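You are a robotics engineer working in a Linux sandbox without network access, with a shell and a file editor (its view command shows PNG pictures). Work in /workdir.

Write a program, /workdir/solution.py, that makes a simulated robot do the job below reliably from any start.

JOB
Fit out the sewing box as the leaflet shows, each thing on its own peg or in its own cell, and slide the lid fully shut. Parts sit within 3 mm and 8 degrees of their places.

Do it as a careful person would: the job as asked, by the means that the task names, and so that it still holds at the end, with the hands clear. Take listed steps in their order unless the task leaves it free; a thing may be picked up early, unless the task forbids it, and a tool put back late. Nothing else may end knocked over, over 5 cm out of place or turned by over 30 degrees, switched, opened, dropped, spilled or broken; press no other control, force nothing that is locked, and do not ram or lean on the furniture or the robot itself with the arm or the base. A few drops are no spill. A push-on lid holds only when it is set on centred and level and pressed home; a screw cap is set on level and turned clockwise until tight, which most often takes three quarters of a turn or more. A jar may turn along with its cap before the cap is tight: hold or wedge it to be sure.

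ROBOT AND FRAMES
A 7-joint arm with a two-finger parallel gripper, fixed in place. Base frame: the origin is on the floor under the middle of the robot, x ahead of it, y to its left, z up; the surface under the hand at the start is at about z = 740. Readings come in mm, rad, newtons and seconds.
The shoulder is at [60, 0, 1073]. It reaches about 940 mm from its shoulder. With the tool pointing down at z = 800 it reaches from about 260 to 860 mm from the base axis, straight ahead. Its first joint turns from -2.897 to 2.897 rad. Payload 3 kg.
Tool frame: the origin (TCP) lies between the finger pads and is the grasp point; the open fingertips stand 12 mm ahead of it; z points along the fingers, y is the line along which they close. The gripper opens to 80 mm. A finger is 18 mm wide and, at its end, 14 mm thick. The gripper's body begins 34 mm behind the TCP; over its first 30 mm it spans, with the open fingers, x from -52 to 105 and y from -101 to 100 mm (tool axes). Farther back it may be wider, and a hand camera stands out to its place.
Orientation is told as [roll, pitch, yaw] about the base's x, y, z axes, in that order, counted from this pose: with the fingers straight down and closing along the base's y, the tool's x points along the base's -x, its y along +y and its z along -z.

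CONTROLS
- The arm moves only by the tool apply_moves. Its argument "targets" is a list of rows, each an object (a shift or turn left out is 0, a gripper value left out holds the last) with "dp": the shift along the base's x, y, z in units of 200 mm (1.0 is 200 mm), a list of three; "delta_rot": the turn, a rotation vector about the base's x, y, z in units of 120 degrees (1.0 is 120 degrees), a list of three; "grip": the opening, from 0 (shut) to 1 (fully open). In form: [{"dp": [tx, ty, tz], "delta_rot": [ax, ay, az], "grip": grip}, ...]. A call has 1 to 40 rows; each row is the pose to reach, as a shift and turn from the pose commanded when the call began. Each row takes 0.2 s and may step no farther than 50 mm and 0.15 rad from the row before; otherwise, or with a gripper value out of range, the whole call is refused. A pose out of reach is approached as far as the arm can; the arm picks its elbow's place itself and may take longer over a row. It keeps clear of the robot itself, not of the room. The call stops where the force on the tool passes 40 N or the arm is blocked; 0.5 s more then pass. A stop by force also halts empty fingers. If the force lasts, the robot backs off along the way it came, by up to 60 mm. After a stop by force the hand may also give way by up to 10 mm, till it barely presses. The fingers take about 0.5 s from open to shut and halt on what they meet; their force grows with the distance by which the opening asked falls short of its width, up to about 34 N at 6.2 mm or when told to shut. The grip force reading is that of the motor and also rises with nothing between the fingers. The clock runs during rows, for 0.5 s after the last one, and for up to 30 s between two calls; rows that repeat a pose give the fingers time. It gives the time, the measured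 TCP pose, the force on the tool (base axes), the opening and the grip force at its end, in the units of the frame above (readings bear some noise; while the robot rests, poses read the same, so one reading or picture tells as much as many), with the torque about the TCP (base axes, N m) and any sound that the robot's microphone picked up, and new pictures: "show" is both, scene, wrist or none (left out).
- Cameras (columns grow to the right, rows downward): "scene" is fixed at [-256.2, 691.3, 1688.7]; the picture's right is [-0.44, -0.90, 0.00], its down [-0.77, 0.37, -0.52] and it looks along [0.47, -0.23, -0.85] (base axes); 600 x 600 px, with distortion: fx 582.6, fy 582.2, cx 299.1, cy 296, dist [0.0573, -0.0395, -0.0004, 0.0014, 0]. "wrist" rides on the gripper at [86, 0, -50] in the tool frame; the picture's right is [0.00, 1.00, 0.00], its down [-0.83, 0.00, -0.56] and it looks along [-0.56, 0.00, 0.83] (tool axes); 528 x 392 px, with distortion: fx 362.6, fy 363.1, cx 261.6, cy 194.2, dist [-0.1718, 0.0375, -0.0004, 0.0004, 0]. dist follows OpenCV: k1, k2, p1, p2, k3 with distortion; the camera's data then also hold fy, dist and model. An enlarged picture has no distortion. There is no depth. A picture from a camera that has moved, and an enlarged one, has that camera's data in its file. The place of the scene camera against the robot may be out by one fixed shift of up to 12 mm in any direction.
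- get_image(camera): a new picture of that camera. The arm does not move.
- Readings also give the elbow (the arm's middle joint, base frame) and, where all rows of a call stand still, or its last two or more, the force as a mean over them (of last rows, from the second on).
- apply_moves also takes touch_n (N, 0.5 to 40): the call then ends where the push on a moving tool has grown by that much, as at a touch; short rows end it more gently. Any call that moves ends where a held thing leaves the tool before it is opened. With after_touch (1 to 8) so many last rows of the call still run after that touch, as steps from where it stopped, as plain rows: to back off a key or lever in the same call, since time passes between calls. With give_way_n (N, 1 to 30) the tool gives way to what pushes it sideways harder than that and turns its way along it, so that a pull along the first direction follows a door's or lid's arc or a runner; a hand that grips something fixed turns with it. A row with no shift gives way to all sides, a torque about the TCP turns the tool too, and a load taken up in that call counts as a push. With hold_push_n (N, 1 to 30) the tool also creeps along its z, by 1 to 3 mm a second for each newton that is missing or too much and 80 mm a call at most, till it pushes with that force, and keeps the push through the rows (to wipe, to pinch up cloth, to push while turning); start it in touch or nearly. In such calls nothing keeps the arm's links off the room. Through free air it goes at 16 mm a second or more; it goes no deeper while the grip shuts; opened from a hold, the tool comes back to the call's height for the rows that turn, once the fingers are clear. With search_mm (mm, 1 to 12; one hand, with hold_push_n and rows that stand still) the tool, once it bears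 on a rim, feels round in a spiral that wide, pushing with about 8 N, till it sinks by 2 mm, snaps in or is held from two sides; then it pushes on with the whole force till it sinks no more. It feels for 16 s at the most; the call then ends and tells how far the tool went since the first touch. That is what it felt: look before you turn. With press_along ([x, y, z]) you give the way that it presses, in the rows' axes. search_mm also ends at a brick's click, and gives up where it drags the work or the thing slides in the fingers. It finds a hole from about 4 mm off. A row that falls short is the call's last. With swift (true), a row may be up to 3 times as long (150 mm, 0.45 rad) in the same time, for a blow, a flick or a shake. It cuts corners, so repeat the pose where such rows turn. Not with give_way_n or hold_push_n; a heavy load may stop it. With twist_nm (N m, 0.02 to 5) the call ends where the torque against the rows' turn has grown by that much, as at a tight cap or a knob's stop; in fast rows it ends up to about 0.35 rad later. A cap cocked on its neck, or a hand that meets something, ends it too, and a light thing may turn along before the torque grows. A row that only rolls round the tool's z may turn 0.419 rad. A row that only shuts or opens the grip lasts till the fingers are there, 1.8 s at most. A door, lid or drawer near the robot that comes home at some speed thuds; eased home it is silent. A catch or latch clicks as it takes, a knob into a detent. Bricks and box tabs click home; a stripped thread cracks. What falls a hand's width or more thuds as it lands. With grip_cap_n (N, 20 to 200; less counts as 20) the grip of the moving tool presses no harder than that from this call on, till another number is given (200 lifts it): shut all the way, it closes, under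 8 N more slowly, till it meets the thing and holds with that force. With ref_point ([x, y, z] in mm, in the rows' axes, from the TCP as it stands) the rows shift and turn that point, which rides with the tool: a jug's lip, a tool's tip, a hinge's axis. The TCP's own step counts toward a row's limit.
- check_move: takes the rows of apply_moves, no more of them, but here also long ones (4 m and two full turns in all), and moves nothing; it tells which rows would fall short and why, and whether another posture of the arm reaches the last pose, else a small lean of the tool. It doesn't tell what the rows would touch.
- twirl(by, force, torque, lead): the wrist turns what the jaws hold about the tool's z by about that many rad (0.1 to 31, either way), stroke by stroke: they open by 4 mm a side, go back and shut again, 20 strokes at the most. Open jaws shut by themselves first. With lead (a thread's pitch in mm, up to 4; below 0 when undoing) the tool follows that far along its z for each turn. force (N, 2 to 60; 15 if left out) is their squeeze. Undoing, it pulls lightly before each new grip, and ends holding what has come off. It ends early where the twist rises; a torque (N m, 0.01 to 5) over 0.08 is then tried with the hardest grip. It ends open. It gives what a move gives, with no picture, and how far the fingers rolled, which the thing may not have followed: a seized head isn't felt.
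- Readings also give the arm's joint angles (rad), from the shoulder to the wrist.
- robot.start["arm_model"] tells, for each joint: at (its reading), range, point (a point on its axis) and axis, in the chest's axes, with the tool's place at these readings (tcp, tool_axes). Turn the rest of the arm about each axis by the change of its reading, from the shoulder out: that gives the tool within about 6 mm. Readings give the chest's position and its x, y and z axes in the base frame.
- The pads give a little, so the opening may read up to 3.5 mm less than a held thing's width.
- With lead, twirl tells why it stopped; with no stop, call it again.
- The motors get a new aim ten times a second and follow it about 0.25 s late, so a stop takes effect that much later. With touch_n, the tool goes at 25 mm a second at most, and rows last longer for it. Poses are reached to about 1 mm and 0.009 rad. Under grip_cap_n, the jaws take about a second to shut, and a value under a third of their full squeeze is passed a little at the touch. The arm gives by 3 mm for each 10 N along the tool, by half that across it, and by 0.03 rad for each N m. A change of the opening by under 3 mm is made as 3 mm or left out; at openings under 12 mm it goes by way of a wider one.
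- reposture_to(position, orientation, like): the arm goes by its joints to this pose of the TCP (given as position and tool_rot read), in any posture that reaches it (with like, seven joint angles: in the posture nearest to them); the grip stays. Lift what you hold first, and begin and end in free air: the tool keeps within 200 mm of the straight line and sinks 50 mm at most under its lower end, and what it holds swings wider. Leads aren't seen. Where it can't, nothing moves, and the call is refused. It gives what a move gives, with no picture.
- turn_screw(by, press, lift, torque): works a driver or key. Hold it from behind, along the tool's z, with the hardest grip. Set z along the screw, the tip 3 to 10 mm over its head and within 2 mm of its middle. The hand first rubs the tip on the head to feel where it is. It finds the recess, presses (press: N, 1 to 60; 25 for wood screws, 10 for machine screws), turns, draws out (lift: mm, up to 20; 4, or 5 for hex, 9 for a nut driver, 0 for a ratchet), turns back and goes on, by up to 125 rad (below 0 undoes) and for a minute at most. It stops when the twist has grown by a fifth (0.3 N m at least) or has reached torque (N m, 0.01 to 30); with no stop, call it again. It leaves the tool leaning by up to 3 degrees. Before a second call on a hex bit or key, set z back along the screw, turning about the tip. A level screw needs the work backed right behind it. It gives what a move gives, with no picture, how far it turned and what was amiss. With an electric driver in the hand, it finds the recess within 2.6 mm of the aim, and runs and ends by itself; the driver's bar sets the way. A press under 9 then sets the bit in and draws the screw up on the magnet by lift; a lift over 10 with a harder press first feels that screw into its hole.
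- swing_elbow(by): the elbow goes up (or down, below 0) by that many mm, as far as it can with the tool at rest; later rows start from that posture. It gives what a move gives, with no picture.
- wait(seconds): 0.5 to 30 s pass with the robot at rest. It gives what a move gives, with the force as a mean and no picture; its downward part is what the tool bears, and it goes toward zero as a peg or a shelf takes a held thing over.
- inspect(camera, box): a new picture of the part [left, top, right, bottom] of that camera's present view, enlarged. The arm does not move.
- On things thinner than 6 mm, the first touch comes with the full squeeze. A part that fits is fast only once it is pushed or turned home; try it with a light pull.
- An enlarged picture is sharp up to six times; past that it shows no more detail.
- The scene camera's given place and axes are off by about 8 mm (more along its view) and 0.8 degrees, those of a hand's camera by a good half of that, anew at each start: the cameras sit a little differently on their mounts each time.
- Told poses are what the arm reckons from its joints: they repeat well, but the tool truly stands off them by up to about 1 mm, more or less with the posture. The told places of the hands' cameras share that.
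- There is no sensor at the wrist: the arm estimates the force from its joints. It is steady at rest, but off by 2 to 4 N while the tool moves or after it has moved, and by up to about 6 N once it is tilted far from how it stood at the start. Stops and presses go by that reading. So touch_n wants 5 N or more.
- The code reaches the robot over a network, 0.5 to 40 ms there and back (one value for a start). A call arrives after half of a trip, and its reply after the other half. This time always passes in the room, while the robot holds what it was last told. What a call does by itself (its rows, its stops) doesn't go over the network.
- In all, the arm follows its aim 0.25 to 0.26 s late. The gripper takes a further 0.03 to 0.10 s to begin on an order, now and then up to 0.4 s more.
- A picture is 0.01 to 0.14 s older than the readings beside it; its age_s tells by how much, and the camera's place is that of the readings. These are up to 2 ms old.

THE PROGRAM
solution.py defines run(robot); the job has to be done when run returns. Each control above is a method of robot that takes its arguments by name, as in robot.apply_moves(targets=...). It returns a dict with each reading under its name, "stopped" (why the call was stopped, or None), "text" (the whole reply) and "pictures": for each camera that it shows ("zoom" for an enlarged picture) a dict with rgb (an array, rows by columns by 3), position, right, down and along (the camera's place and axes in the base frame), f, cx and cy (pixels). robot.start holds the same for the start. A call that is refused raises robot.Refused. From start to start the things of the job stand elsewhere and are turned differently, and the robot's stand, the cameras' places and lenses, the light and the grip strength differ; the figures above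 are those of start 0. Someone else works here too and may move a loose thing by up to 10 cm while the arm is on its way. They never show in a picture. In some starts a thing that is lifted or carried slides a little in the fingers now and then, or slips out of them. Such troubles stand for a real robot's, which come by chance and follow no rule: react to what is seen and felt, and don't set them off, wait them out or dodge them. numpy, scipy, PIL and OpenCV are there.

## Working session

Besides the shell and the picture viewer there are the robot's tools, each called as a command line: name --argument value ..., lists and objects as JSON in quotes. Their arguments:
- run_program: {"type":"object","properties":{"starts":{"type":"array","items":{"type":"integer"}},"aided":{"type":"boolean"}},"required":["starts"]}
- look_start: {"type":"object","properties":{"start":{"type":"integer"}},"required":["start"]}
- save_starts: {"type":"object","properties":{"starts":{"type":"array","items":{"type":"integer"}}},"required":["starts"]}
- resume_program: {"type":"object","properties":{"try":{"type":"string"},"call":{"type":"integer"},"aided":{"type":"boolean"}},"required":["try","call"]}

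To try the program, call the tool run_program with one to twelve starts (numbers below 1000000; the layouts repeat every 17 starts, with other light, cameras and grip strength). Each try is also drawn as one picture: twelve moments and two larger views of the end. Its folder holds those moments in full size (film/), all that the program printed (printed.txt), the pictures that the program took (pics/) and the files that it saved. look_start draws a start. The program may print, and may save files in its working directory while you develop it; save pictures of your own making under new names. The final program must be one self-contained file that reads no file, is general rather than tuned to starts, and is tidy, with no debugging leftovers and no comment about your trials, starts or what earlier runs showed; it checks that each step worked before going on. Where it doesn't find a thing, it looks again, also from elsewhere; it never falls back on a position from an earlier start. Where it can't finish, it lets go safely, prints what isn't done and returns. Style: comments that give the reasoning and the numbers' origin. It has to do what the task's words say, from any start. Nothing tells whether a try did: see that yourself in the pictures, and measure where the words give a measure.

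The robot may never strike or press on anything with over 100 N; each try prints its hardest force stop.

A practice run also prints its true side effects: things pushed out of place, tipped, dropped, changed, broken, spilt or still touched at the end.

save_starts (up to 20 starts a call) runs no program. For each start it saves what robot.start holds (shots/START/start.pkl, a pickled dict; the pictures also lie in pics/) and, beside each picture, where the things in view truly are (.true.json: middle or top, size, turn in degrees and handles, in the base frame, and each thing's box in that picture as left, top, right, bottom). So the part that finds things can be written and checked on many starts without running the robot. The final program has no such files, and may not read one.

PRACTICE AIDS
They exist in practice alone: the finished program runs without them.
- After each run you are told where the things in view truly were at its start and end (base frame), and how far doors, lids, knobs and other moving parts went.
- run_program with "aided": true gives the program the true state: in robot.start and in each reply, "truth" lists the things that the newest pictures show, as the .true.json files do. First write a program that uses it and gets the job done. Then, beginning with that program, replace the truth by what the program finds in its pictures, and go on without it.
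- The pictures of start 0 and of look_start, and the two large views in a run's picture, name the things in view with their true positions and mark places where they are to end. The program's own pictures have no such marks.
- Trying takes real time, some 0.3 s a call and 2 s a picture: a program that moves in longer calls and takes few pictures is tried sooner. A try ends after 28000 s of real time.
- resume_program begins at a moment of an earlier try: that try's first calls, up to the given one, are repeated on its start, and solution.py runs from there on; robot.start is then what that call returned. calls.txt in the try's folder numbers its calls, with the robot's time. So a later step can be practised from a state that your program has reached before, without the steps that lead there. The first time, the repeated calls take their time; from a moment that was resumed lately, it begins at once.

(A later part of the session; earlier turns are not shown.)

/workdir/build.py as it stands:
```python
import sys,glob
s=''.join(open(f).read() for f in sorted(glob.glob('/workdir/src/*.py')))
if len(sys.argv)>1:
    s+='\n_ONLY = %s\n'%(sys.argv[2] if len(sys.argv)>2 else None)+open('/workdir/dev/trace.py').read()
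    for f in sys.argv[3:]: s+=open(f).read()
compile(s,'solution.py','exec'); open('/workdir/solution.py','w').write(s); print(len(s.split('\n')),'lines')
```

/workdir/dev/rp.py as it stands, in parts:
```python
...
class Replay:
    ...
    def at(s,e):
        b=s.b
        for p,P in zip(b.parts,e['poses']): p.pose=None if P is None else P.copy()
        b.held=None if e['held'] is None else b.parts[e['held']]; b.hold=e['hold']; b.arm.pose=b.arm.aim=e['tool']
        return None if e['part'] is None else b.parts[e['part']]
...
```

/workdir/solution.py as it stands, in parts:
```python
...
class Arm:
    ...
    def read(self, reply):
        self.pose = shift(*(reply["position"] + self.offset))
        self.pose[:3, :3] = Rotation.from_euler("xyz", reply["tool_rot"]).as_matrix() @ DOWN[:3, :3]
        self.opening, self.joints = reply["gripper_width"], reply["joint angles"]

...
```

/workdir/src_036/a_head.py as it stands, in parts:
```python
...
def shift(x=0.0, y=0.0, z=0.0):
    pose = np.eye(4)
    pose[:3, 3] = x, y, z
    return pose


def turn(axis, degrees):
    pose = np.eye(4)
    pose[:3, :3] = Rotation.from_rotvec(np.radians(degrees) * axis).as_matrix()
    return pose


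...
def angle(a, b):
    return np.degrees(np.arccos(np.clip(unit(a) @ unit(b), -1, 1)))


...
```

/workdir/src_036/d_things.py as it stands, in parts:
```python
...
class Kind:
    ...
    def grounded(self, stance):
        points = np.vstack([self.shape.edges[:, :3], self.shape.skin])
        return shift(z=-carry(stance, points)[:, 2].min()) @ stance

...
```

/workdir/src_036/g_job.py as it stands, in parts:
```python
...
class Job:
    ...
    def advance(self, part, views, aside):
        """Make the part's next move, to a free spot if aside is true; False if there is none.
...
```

```bash
cd /workdir/dev && cat > t3.py <<'EOF'
from rp import *
import sys
R=Replay('036_start63'); j=R.job; b=R.b; R.at([e for e in R.ev if e['name']=='stock'][0])
part=j.steps[int(sys.argv[1])]; log=[]
G=Job.advance.__globals__; fg=G['find_grip']
def spy(part,o,s,roam):
    g,way=fg(part,o,s,roam); log.append(f"r{roam}:c{g.cost:.0f} {way[:2].round().astype(int) if roam else ''}"); return g,way
G['find_grip']=spy
j.transfer=lambda part,views,plan,place: log.append(f"T c{plan.cost:.0f} tilt {angle(plan.tools[0][:3,2],-Z):.0f} {'home' if place else 'park'}")
def trav(goal,o=None): log.append(f"DRAG tilt {angle(goal[:3,2],-Z):.0f}"); return False
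b.travel=trav; j.arm.rise=lambda mm:None
for r in (830,850,865,880,895,910):
    j.failed=[]; log.clear()
    part.pose=shift(60+r*np.cos(.3),r*np.sin(.3),740)@part.kind.grounded(turn(Z,40)@turn(X,int(sys.argv[2])))
    ok=j.advance(part,[],False); print(part.kind.name,r,ok,*log,flush=True)
EOF
(OMP_NUM_THREADS=1 timeout 560 python3 t3.py 4 90 > /tmp/o2.txt 2>&1 &); OMP_NUM_THREADS=1 timeout 500 python3 t3.py 7 0; sleep 20; cat /tmp/o2.txt
```

```text
thimble 830 True T c10 tilt 30 park
thimble 850 False r0:cinf  r15:c10 [-21  -7]
thimble 865 False r0:cinf  r15:c11 [-32 -20]
thimble 880 False r0:cinf  r15:cinf [-4  0]
thimble 895 False r0:cinf  r15:c37 [-59 -19]
thimble 910 False r0:cinf  r15:cinf [-31  -9]
orange reel 830 True r0:c8  T c11 tilt 28 park
orange reel 850 False r0:cinf  r15:c11 [-29  -4]
orange reel 865 False r0:cinf  r15:c14 [-20 -37]
orange reel 880 False r0:cinf  r15:c19 [-19 -40]
orange reel 895 False r0:cinf  r15:cinf [-24 -46]
orange reel 910 False r0:cinf  r15:cinf [-40 -37]
```

```bash
cd /workdir && cat src/b_shapes.py
```

```text
# ------------------------------------------------------------------ shapes

class Shape:
    """A thing as bricks and turned bodies, with z = 0 at its foot and z up.

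    Edges are kept as samples: point, direction, the normals of the two faces
    that meet there, and whether the edge shows when both faces do.
    """

    def __init__(self, step):
        self.step = step
        self.edges = np.zeros((0, 13))
        self.flanks = np.zeros((0, 5))      # x, y, radius, z, slope on turned bodies
        self.solids = np.zeros((0, 7))      # low corner, high corner, 1 if round

    def line(self, a, b, face, other, sharp=True):
        a, b = np.array(a, float), np.array(b, float)
        count = max(1, round(norm(b - a) / self.step))
        points = a + np.outer((np.arange(count) + 0.5) / count, b - a)
        rest = np.tile(np.r_[unit(b - a), face, other, sharp], (count, 1))
        self.edges = np.vstack([self.edges, np.c_[points, rest]])
        return self

    def ring(self, radius, z, at=(0, 0), face=(0, 1), other=(0, 1), sharp=True):
        """A circle; its faces' normals are given as (outward, upward)."""
        count = max(10, round(2 * np.pi * radius / self.step))
        t = np.arange(count) * 2 * np.pi / count
        out = np.c_[np.cos(t), np.sin(t), 0 * t]
        samples = np.c_[radius * out + [*at, z], np.cross(Z, out), face[0] * out + face[1] * Z,
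                        other[0] * out + other[1] * Z, np.full(count, sharp)]
        self.edges = np.vstack([self.edges, samples])
        return self

    def solid(self, xs, ys, zs, is_round=False):
        spans = np.sort([xs, ys, zs])
        self.solids = np.vstack([self.solids, np.r_[spans[:, 0], spans[:, 1], is_round]])
        return self

    def brick(self, xs, ys, zs):
        spans, axes = np.sort([xs, ys, zs]).astype(float), np.eye(3)
        for i, p, q in itertools.product(range(3), (0, 1), (0, 1)):
            j, k = (i + 1) % 3, (i + 2) % 3
            base = spans[j, p] * axes[j] + spans[k, q] * axes[k]
            self.line(base + spans[i, 0] * axes[i], base + spans[i, 1] * axes[i],
                      (2 * p - 1) * axes[j], (2 * q - 1) * axes[k])
        return self.solid(xs, ys, zs)

    def rib(self, place, foot, top):
        """One side of a groove for a divider; place(across, out, z) tells where it stands."""
        origin = np.array(place(0, 0, 0))
        across, out = place(1, 0, 0) - origin, place(0, 1, 0) - origin
        section = [(2.85, foot), (6.75, foot), (6.75, top), (4.3, top), (2.85, top - 4)]
        faces = [-Z, across, Z, unit(1.45 * Z - 4 * across), -across]
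        for i, (a, z) in enumerate(section):
            b, next_z = section[(i + 1) % 5]
            self.line(place(a, 5, z), place(b, 5, next_z), out, faces[i])
            self.line(place(a, 0, z), place(a, 5, z), faces[i - 1], faces[i], i < 4)
        for a, z in ((2.85, top - 4), (4.3, top)):
            self.solid(*np.c_[place(a, 0, foot), place(6.75, 5, z)])
        return self

    def lathe(self, profile, at=(0, 0), smooth=()):
        """A turned body from (radius, z) points, foot first; smooth ones are no creases."""
        faces = [(0, -1)]
        for (r0, z0), (r1, z1) in itertools.pairwise(profile):
            faces.append(unit([z1 - z0, r0 - r1]))
            if z1 > z0:
                count = max(1, round((z1 - z0) / self.step))
                self.flanks = np.vstack([self.flanks] + [
                    [*at, r0 + t * (r1 - r0), z0 + t * (z1 - z0), (r1 - r0) / (z1 - z0)]
                    for t in (np.arange(count) + 0.5) / count])
                r = min(r0, r1)
                self.solid((at[0] - r, at[0] + r), (at[1] - r, at[1] + r), (z0, z1), True)
        faces.append((0, 1))
        for i, (radius, z) in enumerate(profile):
            self.ring(radius, z, at, faces[i], faces[i + 1], i not in smooth)
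        return self

    @cached_property
    def middle(self):
        return (self.solids[:, :3].min(0) + self.solids[:, 3:6].max(0)) / 2

    @cached_property
    def radius(self):
        return norm(self.solids[:, 3:6].max(0) - self.middle)

    @cached_property
    def core(self):
        """Points well inside, which show the thing's colour from every side."""
        sizes = self.solids[:, 3:6] - self.solids[:, :3]
        picks = RANDOM.choice(len(sizes), 400, p=sizes.prod(1) / sizes.prod(1).sum())
        room = np.maximum(sizes[picks] / 2 - 1.5, 0)
        room[:, :2] *= np.where(self.solids[picks, 6:] > 0, 0.7, 1)
        return self.solids[picks, :3] + sizes[picks] / 2 + room * RANDOM.uniform(-1, 1, (400, 3))

    @cached_property
    def skin(self):
        """About 60 points spread over its surface, for testing the room round it."""
        bricks = [grid(*np.linspace(s[:3], s[3:6], 3).T) for s in self.solids if not s[6]]
        points = np.vstack([self.edges[:, :3], *bricks])
        picks = [points[0]]
        while len(picks) < 60:
            picks.append(points[norm(points[:, None] - picks, axis=2).min(1).argmax()])
        return np.array(picks)

    def distance(self, points, most):
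        """How far each point is from the shape (below 0 inside it), up to most."""
        gaps = np.full(len(points), float(most))
        low, high = self.solids[:, :3] - most, self.solids[:, 3:6] + most
        near = np.nonzero(((points > low.min(0)) & (points < high.max(0))).all(1))[0]
        if not len(near):
            return gaps
        x, y, z = points[near].T
        close = ((low < points[near].max(0)) & (high > points[near].min(0))).all(1)
        for x0, y0, z0, x1, y1, z1, is_round in self.solids[close]:
            a, b, c = np.maximum(x0 - x, x - x1), np.maximum(y0 - y, y - y1), np.maximum(z0 - z, z - z1)
            if is_round:
                a, b = np.hypot(x - (x0 + x1) / 2, y - (y0 + y1) / 2) - (x1 - x0) / 2, -np.inf
            outside = np.sqrt(sum(np.maximum(d, 0) ** 2 for d in (a, b, c)))
            gaps[near] = np.minimum(gaps[near], outside + np.minimum(np.maximum(np.maximum(a, b), c), 0))
        return gaps

    @lru_cache(maxsize=3000)
    def sketch(self, direction):
        """A few samples of the outline from a rounded direction, for a quick search."""
        points, ways, _ = self.outline(self.middle + 300 * unit(direction))
        few = RANDOM.permutation(len(points))[:int(60 + self.radius)]
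        return np.array([points[few], points[few] + 0.1 * ways[few]])

    def spans(self, points, ways, skin):
        """Where each line enters and leaves each solid, shrunk by skin."""
        low, high = self.solids[:, :3] + skin, self.solids[:, 3:6] - skin
        ways = np.where(abs(ways) < 1e-6, 1e-6, ways)
        enter, leave = -np.inf, np.inf
        for i in range(3):
            a = (low[:, i] - points[:, i, None]) / ways[:, i, None]
            b = (high[:, i] - points[:, i, None]) / ways[:, i, None]
            enter, leave = np.maximum(enter, np.minimum(a, b)), np.minimum(leave, np.maximum(a, b))
        turned = self.solids[:, 6] > 0
        if turned.any():
            off = points[:, None, :2] - (low + high)[turned, :2] / 2
            a = (ways[:, :2] ** 2).sum(1)[:, None]
            b = (off * ways[:, None, :2]).sum(2)
            c = (off ** 2).sum(2) - ((high - low)[turned, 0] / 2) ** 2
            root = np.sqrt(np.maximum(b * b - a * c, 0))
            enter[:, turned] = np.maximum(enter[:, turned], (-b - root) / a)
            leave[:, turned] = np.minimum(leave[:, turned], (-b + root) / a)
        return enter, leave

    def hides(self, points, eye, skin=0.15):
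        enter, leave = self.spans(points, unit(eye - points), skin)
        reach = norm(eye - points, axis=1)[:, None]
        return ((leave > enter + 1e-6) & (leave > 0.6) & (enter < reach)).any(1)

    def outline(self, eye):
        """The edges seen from eye: points, directions, and outward normals,
        which are zero except on the outer contour."""
        e = self.edges
        sight = eye - e[:, :3]
        front, other = (e[:, 6:9] * sight).sum(1) > 0, (e[:, 9:12] * sight).sum(1) > 0
        rows = np.c_[e[:, :6], (e[:, 6:9] + e[:, 9:12]) * (front != other)[:, None]]
        rows = [rows[(front != other) | (front & (e[:, 12] > 0))]]
        # A turned body's contour runs where its surface is edge-on to the eye.
        x, y, r, z, slope = self.flanks.T
        cosine = (r + slope * (eye[2] - z)) / (np.hypot(eye[0] - x, eye[1] - y) + 1e-9)
        for side in (-1, 1):
            t = np.arctan2(eye[1] - y, eye[0] - x) + side * np.arccos(np.clip(cosine, -1, 1))
            c, s = np.cos(t), np.sin(t)
            along = unit(np.c_[slope * c, slope * s, np.ones_like(t)])
            rows.append(np.c_[x + r * c, y + r * s, z, along, c, s, -slope][abs(cosine) < 1])
        rows = np.vstack(rows)
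        enter, leave = self.spans(rows[:, :3], unit(eye - rows[:, :3]), 0.15)
        crossed = leave > enter + 1e-6
        rows[crossed.any(1), 6:] = 0
        rows = rows[~(crossed & (leave > 0.6)).any(1)]
        return rows[:, :3], rows[:, 3:6], rows[:, 6:]


# The box's own frame: x toward the open end, y toward the pegs at the back.
FLOOR, SILL, RIM = 6.0, 49.5, 59.0
PEG_XS, PEG_Y, POST_X, POST_SEAT, PEG_TOP = (-84, -42, 0, 42), 43.0, 84.0, 22.0, 33.7
LONG_Y, SHORT_X, CELL_X, CELL_Y, DIVIDER_HEIGHT = 15.0, 37.0, 74.75, -27.5, 34.0
PINS, BLOCK_TOP, PIN_TOP = [(x, y) for y in (19, -19) for x in (-15.5, 15.5)], 17.0, 29.0
KNOB_X, LID_HALF, MOUTH_X, GROOVE_LENGTH = 48.0, 115.5, 118.0, 232.0
TABLE, BOARD_HALF, BOARD_HEIGHT = 740.0, (360.0, 185.0), 9.0
SLOT_XS, SLOT_FLOOR, SHORT_HALF, LONG_HALF = (-50, 0, 50), 6.0, 39.5, 109.5


def box_shape():
    box = Shape(3.0)
    for s in (-1, 1):
        box.line((-118, s * 75.5, RIM), (118, s * 75.5, RIM), Z, s * Y)
        box.line((-110, s * 67.5, RIM), (118, s * 67.5, RIM), Z, -s * Y)
        box.line((-110, s * 67.5, FLOOR), (110, s * 67.5, FLOOR), Z, -s * Y)
        box.line((s * 110, -67.5, FLOOR), (s * 110, 67.5, FLOOR), Z, -s * X)
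        box.line((-118, s * 75.5, 0), (118, s * 75.5, 0), -Z, s * Y)
        box.line((s * 118, -75.5, 0), (s * 118, 75.5, 0), -Z, s * X)
        box.line((118, s * 67.5, RIM), (118, s * 75.5, RIM), Z, X)
        box.line((-114 + s * 4, -67.5, RIM), (-114 + s * 4, 67.5, RIM), Z, s * X)
        box.line((114 + s * 4, -67.5, SILL), (114 + s * 4, 67.5, SILL), Z, s * X)
        box.solid((-118, 118), (s * 67.5, s * 75.5), (0, RIM))
        box.solid((s * 110, s * 118), (-75.5, 75.5), (0, SILL if s > 0 else RIM))
        for t in (-1, 1):
            box.line((t * 118, s * 75.5, 0), (t * 118, s * 75.5, SILL), t * X, s * Y, False)
            box.rib(lambda across, out, z, s=s, t=t: (s * (110 - out), LONG_Y + t * across, z), FLOOR, 39.5)
            box.rib(lambda across, out, z, s=s, t=t: (s * SHORT_X + t * across, out - 67.5, z), FLOOR, 39.5)
    for x in PEG_XS:
        box.lathe([(3, FLOOR), (3, PEG_TOP - 3), (1.8, PEG_TOP)], (x, PEG_Y), smooth=(1,))
    box.lathe([(11, FLOOR), (11, POST_SEAT), (5.5, POST_SEAT), (5.5, 32), (3.5, 36)],
              (POST_X, PEG_Y), smooth=(3,))
    return box.solid((-118, 118), (-75.5, 75.5), (0, FLOOR))


def spool_shape(flange, thread, height, lip, bore):
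    spool = Shape(1.5).lathe([(flange, 0), (flange, lip), (thread, lip), (thread, height - lip),
                              (flange, height - lip), (flange, height)], smooth=(1, 2, 3, 4))
    return spool.ring(bore, height).ring(bore, 0, face=(0, -1), other=(0, -1))


def divider_shape(half, ribs):
    """A 5 mm plate bevelled all round; rib pairs on its -y face open in a funnel at the top."""
    divider, top = Shape(2.5), DIVIDER_HEIGHT
    for s, t in itertools.product((-1, 1), repeat=2):
        z, bevel, corner = top / 2 * (1 + t), unit([0, s * 2.3, t * 0.9]), unit([t, s, 0])
        divider.line((-half, s * 1.6, z), (half, s * 1.6, z), t * Z, bevel)
        divider.line((-half, s * 2.5, z - t * 2.3), (half, s * 2.5, z - t * 2.3), bevel, s * Y)
        divider.line((t * half, s * 1.6, 1), (t * half, s * 1.6, top - 1), t * X, corner, False)
        divider.line((t * (half - 0.9), s * 2.5, 1), (t * (half - 0.9), s * 2.5, top - 1), corner, s * Y, False)
    divider.solid((0.9 - half, half - 0.9), (-2.5, 2.5), (2.3, top - 2.3))
    divider.solid((-half, half), (-1.6, 1.6), (0, top))
    # Seen edge-on, only the four corners tell where it is: they get close samples.
    divider.step = 0.7
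    for s, t in itertools.product((-1, 1), repeat=2):
        divider.line((s * half, -1.4, top / 2 * (1 + t)), (s * half, 1.4, top / 2 * (1 + t)), t * Z, s * X)
    divider.step = 1.5
    for x, side in itertools.product(ribs, (-1, 1)):
        divider.rib(lambda across, out, z, x=x, side=side: (x + side * across, -2.5 - out, z), 0, top - 0.5)
    return divider


def block_shape():
    block = Shape(2.0).brick((-28, 28), (-33, 33), (0, BLOCK_TOP))
    for pin in PINS:
        block.lathe([(2.6, BLOCK_TOP), (2.6, PIN_TOP - 2), (1.7, PIN_TOP)], pin, smooth=(1,))
    return block


def rack_shape():
    rack = Shape(3.0)
    ends = [-70] + [x + side * 3.4 for x in SLOT_XS for side in (-1, 1)] + [70]
    for xs in zip(ends[::2], ends[1::2]):
        rack.brick(xs, (-22, 22), (0, 18.3))
    return rack.solid((-70, 70), (-22, 22), (0, SLOT_FLOOR))


def lid_shape():
    """The clear plate hardly shows: strip and knob tell its pose."""
    lid = Shape(2.0).brick((107.7, LID_HALF), (-66.3, 66.3), (3, 10))
    lid.solid((-LID_HALF, LID_HALF), (-70.7, 70.7), (0, 3))
    return lid.lathe([(8.7, 3), (8.7, 11.4), (11.9, 11.4), (11.9, 22.1), (11, 23.4)],
                     (KNOB_X, 0), smooth=(1, 4))


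def board_shape():
    x, y = BOARD_HALF
    return Shape(1).solid((-x, x), (-y, y), (0, BOARD_HEIGHT))


def thimble_shape():
    thimble = Shape(1.2).lathe([(8.85, 0), (8.85, 3.2), (8.35, 3.2), (7.6, 16), (7, 19), (5, 20.8)],
                               smooth=(1, 2, 3, 4))
    return thimble.ring(7.3, 0, face=(0, -1), other=(0, -1))


def tape_shape():
    return Shape(2.0).lathe([(22, 0), (25, 3), (25, 15), (22, 18)]).ring(7, 18)


def cushion_shape():
    return Shape(2.0).lathe([(24.8, 0), (24.8, 13.7), (22, 13.7), (24.6, 19), (24.2, 24), (22, 29),
                             (16.5, 33), (8, 35.7)], smooth=(2, 3, 4, 5, 6, 7))
```

```bash
cd /workdir && cat src/c_vision.py; sed -n '/def clear_watch/,/def take_stock/p' src/f_bench.py
```

```text
# ---------------------------------------------------------------- pictures

# The wrist camera in the tool frame, from its told place beside the TCP's reading.
MOUNT = frame(Y, (-0.827, 0, -0.5622), (-0.5622, 0, 0.827), (86.2, 0, -50.5))

# Hue from, hue to (degrees) and least saturation, once the board is given its
# usual blue.  Taken from pictures of the kit, with room for shade and glare.
COLOURS = {
    "board": (192, 236, 0.17), "pink": (300, 346, 0.28), "orange": (5, 31, 0.60),
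    "green": (100, 175, 0.30), "purple": (243, 290, 0.32), "brass": (20, 100, 0.35),
    "yellow": (39, 62, 0.45), "red": (345, 372, 0.45), "wood": (20, 46, 0.17),
    "brown": (-25, 38, 0.20), "deep blue": (195, 230, 0.30),
}
BOARD_BLUE = np.array([0.725, 0.99, 1.32])
PLAN_HALF, PLAN_STEP = 1200, 2
MARGIN = 40     # px by which a picture grows all round as its distortion is taken out


def finger_shape(opening):
    """Pads, shanks and mounts of both fingers in the tool frame, a little oversize."""
    fingers = Shape(1)
    for s in (-1, 1):
        for low, high, top, bottom in ((-0.5, 16, -8, 13.5), (4, 22, -16, -8), (9, 28, -40, -16)):
            fingers.solid((-11, 11), (s * (opening / 2 + low), s * (opening / 2 + high)), (top, bottom))
    return fingers


@lru_cache(maxsize=2)
def lens_maps(fx, fy, cx, cy, dist, width, height):
    """Maps that take the distortion out."""
    told = np.array([[fx, 0, cx], [0, fy, cy], [0, 0, 1]])
    plain = np.array([[fx, 0, cx + MARGIN], [0, fx, cy + MARGIN], [0, 0, 1]])
    return cv2.initUndistortRectifyMap(told, np.array(dist), None, plain,
                                       (width + 2 * MARGIN, height + 2 * MARGIN), cv2.CV_32FC1)


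def told_pose(picture):
    return frame(picture["right"], picture["down"], picture["along"], picture["position"])


def sample(image, pixels):
    """The image's values at the nearest pixels."""
    u = np.clip(np.rint(pixels[..., 0]).astype(int), 0, image.shape[1] - 1)
    v = np.clip(np.rint(pixels[..., 1]).astype(int), 0, image.shape[0] - 1)
    return image[v, u]


def warmth(rgb):
    return (rgb[..., 0] + rgb[..., 1] - 2 * rgb[..., 2]) / (rgb[..., 0] + rgb[..., 1] + rgb[..., 2] + 10)


class Camera:
    """What has been learned about a camera: its mount's error, its colour cast,
    and how clearly it shows edges (1 for a good camera)."""

    def __init__(self):
        self.error = np.eye(4)
        self.clarity = 1.0
        self.gains = np.ones(3)
        self.table_warmth = 0.0

    def balance(self, pictures):
        pixels = np.vstack([p["rgb"][::4, ::4].reshape(-1, 3) for p in pictures]).astype(float)
        blue = pixels[(pixels[:, 2] > 1.25 * pixels[:, 0] + 5) & (pixels[:, 1] > pixels[:, 0])]
        if len(blue) > 200:
            tint = np.median(blue / blue.mean(1, keepdims=True), axis=0)
            self.gains = BOARD_BLUE / tint
        pixels *= self.gains
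        pale = warmth(pixels[pixels.mean(1) > 80])
        if (abs(pale) < 0.06).sum() > 200:
            self.table_warmth = np.median(pale[abs(pale) < 0.06])


class View:
    """One picture, free of distortion, with the pose that it was taken from."""

    def __init__(self, picture, camera, opening=None):
        self.camera = camera
        self.told = told_pose(picture)
        self.tool = self.told @ inv(MOUNT)
        self.fingers = None if opening is None else finger_shape(opening)
        self.f, self.centre = picture["f"], np.array([picture["cx"], picture["cy"]])
        self.rgb = picture["rgb"]
        height, width = self.rgb.shape[:2]
        rows, columns = np.indices((height, width))
        if "dist" in picture:
            columns, rows = lens_maps(self.f, picture["fy"], *self.centre, tuple(picture["dist"]),
                                      width, height)
            self.rgb = cv2.remap(self.rgb, columns, rows, cv2.INTER_CUBIC, borderMode=cv2.BORDER_REPLICATE)
            self.centre = self.centre + MARGIN
        self.valid = (columns > 2) & (columns < width - 3) & (rows > 2) & (rows < height - 3)
        self.valid[[0, -1]] = self.valid[:, [0, -1]] = False
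        self.masks = {}

    @property
    def pose(self):
        return self.told @ self.camera.error

    @property
    def eye(self):
        return self.pose[:3, 3]

    def project(self, points):
        pose = self.pose
        local = (points - pose[:3, 3]) @ pose[:3, :3]
        return self.f * local[..., :2] / np.maximum(local[..., 2:], 1) + self.centre

    def meet(self, pixels, z):
        """Where the lines of sight through these pixels reach height z."""
        rays = np.c_[(pixels - self.centre) / self.f, np.ones(len(pixels))] @ self.pose[:3, :3].T
        return self.eye + rays * (z - self.eye[2]) / np.minimum(rays[:, 2:], -1e-3)

    def scale(self, point):
        """Pixels per mm at a point."""
        return self.f / max((point - self.eye) @ self.pose[:3, 2], 20)

    def sees(self, points, cover=()):
        """Which points are in the picture and behind neither fingers nor cover."""
        seen = sample(self.valid, self.project(points))
        screens = [(thing.shape, thing.pose) for thing in cover]
        for shape, pose in screens + [(self.fingers, self.tool)] * bool(self.fingers):
            if not seen.any():
                break
            back = inv(pose)
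            local, eye = carry(back, points[seen]), carry(back, self.eye)
            if shape is self.fingers or (norm(np.cross(unit(local - eye), shape.middle - eye), axis=1)
                                         < shape.radius).any():
                seen[seen] = ~shape.hides(local, eye)
        return seen

    def from_above(self, image, z):
        """The image laid on the level z, as a plan of the robot's surroundings."""
        corners = np.float32([(0, 0), (400, 0), (400, 300), (0, 300)])
        onto = np.float32((self.meet(corners, z)[:, :2] + PLAN_HALF) / PLAN_STEP)
        size = (2 * PLAN_HALF // PLAN_STEP,) * 2
        return cv2.warpPerspective(image * self.valid, cv2.getPerspectiveTransform(corners, onto), size)

    @cached_property
    def tones(self):
        """The picture with the root taken, so that edges in shade count too."""
        return cv2.GaussianBlur(np.sqrt(self.rgb.astype(np.float32) + 4), (0, 0), 0.7)

    def mask(self, colour):
        """How much each pixel has this colour, from 0 to 255."""
        if colour not in self.masks:
            rgb = cv2.GaussianBlur(self.rgb, (0, 0), 0.8) * self.camera.gains.astype(np.float32)
            hue, saturation, _ = cv2.split(cv2.cvtColor(rgb, cv2.COLOR_RGB2HSV))
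            if colour == "cream":
                # A bobbin is about 0.07 warmer than the table, wood 0.3 or more.
                warmer = warmth(rgb) - self.camera.table_warmth
                share = ramp(warmer, 0.015, 0.04) * ramp(warmer, 0.27, 0.2)
                share *= 1 - self.plain_felt(share)
            else:
                low, high, least = COLOURS[colour]
                off = abs(wrap(hue - (low + high) / 2)) - (high - low) / 2
                share = ramp(off, 3, -3) * ramp(saturation, least - 0.06, least + 0.06)
            if colour == "brass":
                share = np.maximum(share, self.rgb[..., 1] > 235)       # it mirrors the lamps
            self.masks[colour] = (255 * share).astype(np.uint8)
        return self.masks[colour]

    def plain_felt(self, cream):
        """The felt in the box is cream too: patches wider than a bobbin, where their brightness is even."""
        size = 2 * round(15 * self.scale(self.meet(self.centre[None], TABLE)[0])) + 1
        felt = cv2.morphologyEx(cv2.medianBlur(np.uint8(cream > 0.5), 7), cv2.MORPH_OPEN, np.ones((size, size)))
        grey = cv2.GaussianBlur(self.rgb[..., 1], (0, 0), 1.2)
        return felt * ramp(abs(grey / (cv2.medianBlur(grey, size) + 0.5) - 1), 0.12, 0.06)

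    @cached_property
    def plain_board(self):
        """Pixels well inside the board, whose printed grid is no edge of a thing."""
        board = cv2.morphologyEx(self.mask("board"), cv2.MORPH_CLOSE, np.ones((3, 3)))
        return cv2.erode(board, np.ones((5, 5))) > 200

    @cached_property
    def grain(self):
        """Edge normals as complex numbers of twice their angle, for a quick search."""
        gx, gy = (cv2.Sobel(self.tones, cv2.CV_32F, *order, scale=1 / 8) for order in ((1, 0), (0, 1)))
        xx, yy, xy = (gx * gx).sum(2), (gy * gy).sum(2), (gx * gy).sum(2)
        power = xx + yy
        weight = ~self.plain_board / (power + 0.5 * cv2.GaussianBlur(power, (0, 0), 1.5) + 0.08)
        both = cv2.GaussianBlur(np.dstack([xx - yy, 2 * xy]) * weight[..., None], (0, 0), 1.0)
        return both.view(np.complex64)[..., 0]

    def edges_across(self, pixels, normals, reach, most):
        """The strongest edges within reach along each normal: offsets (px) and weights."""
        offsets = np.arange(-np.ceil(reach) - 1, np.ceil(reach) + 1.1, 0.5)
        spots = pixels[:, None] + normals[:, None] * offsets[:, None]
        aside = 1.3 * (normals @ [[0, 1], [-1, 0]])[:, None]
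        left, middle, right = (cv2.remap(self.tones, (spots + s * aside).astype(np.float32), None,
                                         cv2.INTER_LINEAR, borderMode=cv2.BORDER_REPLICATE)
                               for s in (-1, 0, 1))
        mean = (left + middle + right) / 3
        slope = norm(mean[:, 2:] - mean[:, :-2], axis=2)
        askew = norm(left - right, axis=2)[:, 2:-2] / 2.6
        before, peak, after = slope[:, :-2], slope[:, 1:-1], slope[:, 2:]
        where = offsets[2:-2] + 0.25 * (before - after) / np.minimum(before - 2 * peak + after, -1e-6)
        weight = peak ** 2 / (peak ** 2 + 4 * askew ** 2 + 0.05) * (0.6 + 0.4 * np.tanh(peak))
        weight *= (peak >= before) & (peak > after) & ~sample(self.plain_board, spots[:, 2:-2])
        best = np.argsort(-weight, axis=1)[:, :most]
        weight = np.take_along_axis(weight, best, 1)
        return np.where(weight > 0, np.take_along_axis(where, best, 1), 0), weight


# ------------------------------------------------------------ fitting poses

class Match:
    """A shape's outline in one view, with the picture's edges found near it."""

    def __init__(self, view, shape, pose, cover, reach):
        points, ways, outward = shape.outline(carry(inv(pose), view.eye))
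        points, ways = carry(pose, points), ways @ pose[:3, :3].T
        pixels = view.project(points)
        tangents = view.project(points + 0.1 * ways) - pixels
        centre = carry(pose, shape.middle)
        self.view, self.scale = view, view.scale(centre)
        keep = view.sees(points, cover) & (norm(tangents, axis=1) > 0.025 * self.scale)
        self.count = keep.sum()
        if not self.count:
            return
        self.pixels, self.points = pixels[keep], points[keep]
        normals = unit(tangents[keep]) @ [[0, 1], [-1, 0]]
        side = (view.project(self.points + 0.1 * outward[keep] @ pose[:3, :3].T) - self.pixels) * normals
        self.normals = normals
        self.outward = normals * np.sign(side.sum(1).round(6))[:, None]
        span = max(2.0, reach * self.scale)
        self.offsets, self.weights = view.edges_across(self.pixels, normals, span, 3 + int(span / 3))
        # How each sample moves along its normal (px) as the pose is nudged.
        axes = view.pose[:3, :3]
        local = (self.points - view.eye) @ axes
        pull = np.c_[normals, -(normals * local[:, :2]).sum(1) / local[:, 2]] * view.f / local[:, 2:]
        self.by_camera = -np.c_[pull, np.cross(local, pull)]
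        pull = pull @ axes.T
        self.by_pose = np.c_[pull, np.cross(self.points - centre, pull)]

    def nearest(self, moved, width):
        """Each sample's likeliest edge after moving so far: its offset and weight."""
        weights = self.weights * np.exp(-0.5 * ((self.offsets - moved[:, None]) / width) ** 2)
        best = np.arange(self.count), weights.argmax(1)
        return self.offsets[best], weights[best]

    def support(self):
        """For each sample, from 0 to 1, how clear an edge lies right on it."""
        return self.nearest(np.zeros(self.count), self.width(0.3))[1]

    def width(self, mm):
        return np.hypot(0.6, mm * self.scale)


def match_all(views, shape, pose, cover, reach):
    matches = [Match(view, shape, pose, cover, reach) for view in views]
    return [match for match in matches if match.count]


def best_step(matches, spread, reach):
    """The nudge that lays the outline best on the edges, by shrinking random search.

    Plain descent would catch on the wrong one of two parallel edges.
    """
    mean, root = np.zeros(6), np.eye(6)
    picks = [RANDOM.permutation(m.count)[:500 // len(matches)] for m in matches]
    for mm in reach * np.array([0.25, 0.18, 0.12, 0.08, 0.05, 0.04]):
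        trials = mean + RANDOM.normal(size=(700, 6)) @ root.T
        score = -0.5 * (trials ** 2).sum(1)
        for m, pick in zip(matches, picks):
            pitch = m.width(mm) / 2
            bins = np.arange(-reach * m.scale - 4, reach * m.scale + 4, pitch)
            near = np.exp(-0.125 * ((m.offsets[pick, None] - bins[:, None]) / pitch) ** 2)
            table = (m.weights[pick, None] * near).max(2)
            moved = trials @ (m.by_pose[pick] @ spread).T
            index = np.clip(np.rint((moved - bins[0]) / pitch).astype(int), 0, len(bins) - 1)
            score += table[np.arange(len(pick)), index].sum(1)
        elite = trials[np.argsort(-score)[:30]]
        mean, root = elite[:10].mean(0), np.linalg.cholesky(1.5 * np.cov(elite.T) + 1e-4 * np.eye(6))
    return spread @ mean


def spread_of(shifts, degrees, along=np.eye(3), about=np.eye(3), lever=np.zeros(3)):
    """How far a pose may be off, along three axes and about three, as a matrix.
    The lever runs from the point that the thing turns about to its middle."""
    spread = np.zeros((6, 6))
    spread[:3, :3], spread[3:, 3:] = along * shifts, about * np.radians(degrees)
    spread[:3, 3:] = np.cross(spread[3:, 3:].T, lever).T
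    return spread


def refine(shape, pose, views, spread, cover=()):
    """The pose near the given one that fits the views' edges best."""
    reach = min(16.0, 2.2 * max(norm(spread[:3], 2), shape.radius * norm(spread[3:], 2)))
    total = np.zeros(6)
    while reach > 2.5:
        matches = match_all(views, shape, pose, cover, reach)
        if not matches:
            return pose
        step = best_step(matches, spread * (1 if not total.any() else 0.3), reach)
        pose, total = nudge(pose, step, carry(pose, shape.middle)), total + step
        reach *= 0.3
    for mm in (0.6, 0.3, 0.2):
        matches = match_all(views, shape, pose, cover, 3 * mm)
        # Neighbouring samples err together, so each counts as good to 1.5 px only.
        prior = inv(spread @ spread.T) * 1.5 ** 2
        step = np.zeros(6)
        for _ in range(3):
            left, right = prior.copy(), -prior @ total
            for m in matches:
                offsets, weights = m.nearest(m.by_pose @ step, m.width(mm))
                left += m.by_pose.T * weights @ m.by_pose
                right += m.by_pose.T * weights @ offsets
            step = np.linalg.solve(left, right)
        pose, total = nudge(pose, step, carry(pose, shape.middle)), total + step
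    return pose


def calibrate(camera, shape, pose, views, cover=()):
    """Learn the camera's error on its mount from a thing seen with the hand turned
    in several ways; gives the thing's pose.  Each view is first fitted alone,
    because the error (up to about 10 mm and 0.8 degrees) puts them at odds."""
    alone = [refine(shape, pose, [view], spread_of(6, 1), cover) for view in views]
    prior = np.diag(np.r_[[30] * 3, [0.003, 0.003, 0.2], [10] * 3, [0.02] * 3] ** -2.0)
    for mm in (0.6, 0.6, 0.4, 0.3, 0.2):
        left, right, centre = prior.copy(), np.zeros(12), carry(pose, shape.middle)
        for view, own in zip(views, alone):
            for m in match_all([view], shape, own, cover, 3 * mm):
                offsets, weights = m.nearest(np.zeros(m.count), m.width(mm))
                offsets = offsets + m.by_pose @ np.r_[carry(own, shape.middle) - centre, rotvec(pose, own)]
                both = np.c_[m.by_pose, m.by_camera]
                left += both.T * weights @ both
                right += both.T * weights @ offsets
        step = np.linalg.solve(left, right)
        pose = nudge(pose, step[:6], centre)
        camera.error = camera.error @ nudge(np.eye(4), step[6:], np.zeros(3))
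        alone = [refine(shape, pose, [view], spread_of(1, 0.2), cover) for view in views]
    return pose


    def clear_watch(self):
        """A watch that shows a fair share of the box's 2400 marks; the elbow may have to get out of the way."""
        for mm in (-70, -70, 300):
            if len(self.box_marks(watch := self.watch_box())) > 600:
                return watch
            self.arm.swing_elbow(mm)
        return self.watch_box()

    def box_shift(self, before, after):
        """The way that the box has gone between two watches, by matching its marks.
        The fixed camera is off by a centimetre or two, but that doesn't change."""
        points = self.box_marks(before)
        tones = sample(before.tones, before.project(points))

        def unlike(way):
            moved = sample(after.tones, after.project(points + way))
            return np.minimum(norm(moved - tones, axis=1), 3).sum()

        rough = min(grid(*[np.arange(-100, 101, 4)] * 2, [0]), key=unlike)
        way = min(rough + grid(*[np.arange(-3, 4)] * 2, [0]), key=unlike)
        return way * (unlike(way) < 0.8 * unlike(np.zeros(3)))

    # ---- taking stock

    def rough_board(self):
        """The board as the fixed camera shows it, good to about 3 cm."""
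        picture = self.robot.start["pictures"]["scene"]
        for yaw in (0, 40, -80):
            if yaw:     # the arm may have hidden it
                self.arm.go(shift(*SHOULDER) @ turn(Z, yaw) @ shift(*-SHOULDER) @ self.arm.aim)
                picture = self.robot.get_image(camera="scene")["pictures"]["scene"]
            self.scene.balance([picture])
            board = find_board([View(picture, self.scene)], TABLE + BOARD_HEIGHT)
            if board is not None:
                return board
        raise Stuck("the blue board is not in sight")

    def find_box(self, views):
        """Find the box, and on it calibrate the wrist camera."""
        top = self.board[2, 3] + BOARD_HEIGHT
        rough = [guess for view in views for guess in propose(BOX, BOX.usual, view, top, self.on_table, ())]
        for _, pose, _ in sorted(rough, key=lambda guess: -guess[0])[:3]:
            middle = carry(pose, BOX.shape.middle)
            around = [self.overview(middle, bearing(middle) + yaw, pitch, 290)
                      for yaw, pitch in ((-75, 5), (-40, 35), (0, -10), (45, 30), (90, 0), (130, 25))]
            # Views with the box off their middle keep its heading apart from the camera's roll.
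            around += [view for view in views if view.sees(carry(pose, BOX.shape.edges[:, :3])).mean() > 0.4]
            fits = []
            for start in (pose, pose @ half_turn(Z)):       # only the low sill tells its ends apart
                self.camera.error = np.eye(4)
                fitted = calibrate(self.camera, BOX.shape, calibrate(self.camera, BOX.shape, start, around), around)
                fits.append((likeness(BOX, fitted, around), (fitted, self.camera.error)))
            score, (pose, self.camera.error) = best_of(fits)
            # A good camera gives 0.67 here, and half of that with the ends mistaken.
            if score > 0.37:
                self.camera.clarity = min(1.0, score / 0.67) ** 1.3
                return pose
        raise Stuck("the sewing box is not in sight")

    def take_stock(self):
```

```bash
cd /workdir && awk 'length>120 {print FILENAME": "FNR}' src/*.py; python3 build.py && wc -l solution.py && python3 -m pyflakes solution.py 2>&1 | head -20; python3 -c "import ast,sys; ast.parse(open('solution.py').read()); print('ok')"; grep -n "open(\|trace\|truth\|pickle" solution.py | head
```

```text
2451 lines
2450 solution.py
python3.13: No module named pyflakes
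ok
```

```bash
cd /workdir && cat > dev/unused.py <<'E'
import ast,re,collections
src=open('/workdir/solution.py').read()
t=ast.parse(src)
names=collections.Counter()
for n in ast.walk(t):
    if isinstance(n,ast.Name) and isinstance(n.ctx,ast.Load): names[n.id]+=1
    if isinstance(n,ast.Attribute) and isinstance(n.ctx,ast.Load): names[n.attr]+=1
for n in ast.walk(t):
    if isinstance(n,(ast.FunctionDef,ast.ClassDef)) and not names[n.name] and not n.name.startswith('__'): print('def',n.name,n.lineno)
    if isinstance(n,ast.Name) and isinstance(n.ctx,ast.Store) and not names[n.id] and n.id!='_': print('var',n.id,n.lineno)
    if isinstance(n,ast.Attribute) and isinstance(n.ctx,ast.Store) and not names[n.attr]: print('attr',n.attr,n.lineno)
    if isinstance(n,(ast.Import,ast.ImportFrom)):
        for a in n.names:
            if not names[(a.asname or a.name).split('.')[0]]: print('imp',a.name)
for f in ast.walk(t):
    if isinstance(f,ast.FunctionDef):
        loads={x.id for x in ast.walk(f) if isinstance(x,ast.Name) and isinstance(x.ctx,ast.Load)}
        for a in f.args.args:
            if a.arg not in loads and a.arg!='self': print('arg',f.name,a.arg,f.lineno)
        for x in ast.walk(f):
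            if isinstance(x,ast.Name) and isinstance(x.ctx,ast.Store) and x.id not in loads and x.id!='_': print('local',f.name,x.id,x.lineno)
E
python3 dev/unused.py; sed -n 1,60p solution.py
```

```text
def run 2440
"""Fit out the sewing box as its leaflet shows and slide the lid shut.

Every thing is known by its shape.  The wrist camera is first calibrated on
the box; then each part is found by colour and outline, taken, measured again
in the fingers, and set in.  A part that lies on its side or too far out is
first stood up on a free spot of the board.  After each step a new picture has
to show the part in its place, or the step is done again.

Lengths are in mm and poses are 4 x 4 matrices.  Sizes are those of the kit's
parts, measured in enlarged pictures.
"""
import contextlib
import itertools
from functools import cached_property, lru_cache

import cv2
import numpy as np
from numpy.linalg import inv, norm
from scipy.spatial.transform import Rotation

X, Y, Z = np.eye(3)
DOWN = np.diag([-1.0, 1, -1, 1])        # the tool's axes when its orientation reads zero
TIP = 12.0                              # the fingertips stand so far ahead of the TCP
PLAY = 6.0                              # the pads need 3 mm each to come down beside a thing
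RANDOM = np.random.default_rng(0)


# ---------------------------------------------------------------- geometry

def shift(x=0.0, y=0.0, z=0.0):
    pose = np.eye(4)
    pose[:3, 3] = x, y, z
    return pose


def turn(axis, degrees):
    pose = np.eye(4)
    pose[:3, :3] = Rotation.from_rotvec(np.radians(degrees) * axis).as_matrix()
    return pose


def frame(x_axis, y_axis, z_axis, origin):
    """A pose from its axes, which are squared up as they may be rounded."""
    pose = shift(*origin)
    pose[:3, :3] = Rotation.from_matrix(np.c_[x_axis, y_axis, z_axis]).as_matrix()
    return pose


def carry(pose, points):
    return np.asarray(points, float) @ pose[:3, :3].T + pose[:3, 3]


def nudge(pose, step, about):
    """The pose shifted by step[:3] and turned by step[3:] (rad) about a point."""
    move = np.eye(4)
    move[:3, :3] = Rotation.from_rotvec(step[3:]).as_matrix()
    move[:3, 3] = about + step[:3] - move[:3, :3] @ about
    return move @ pose
```

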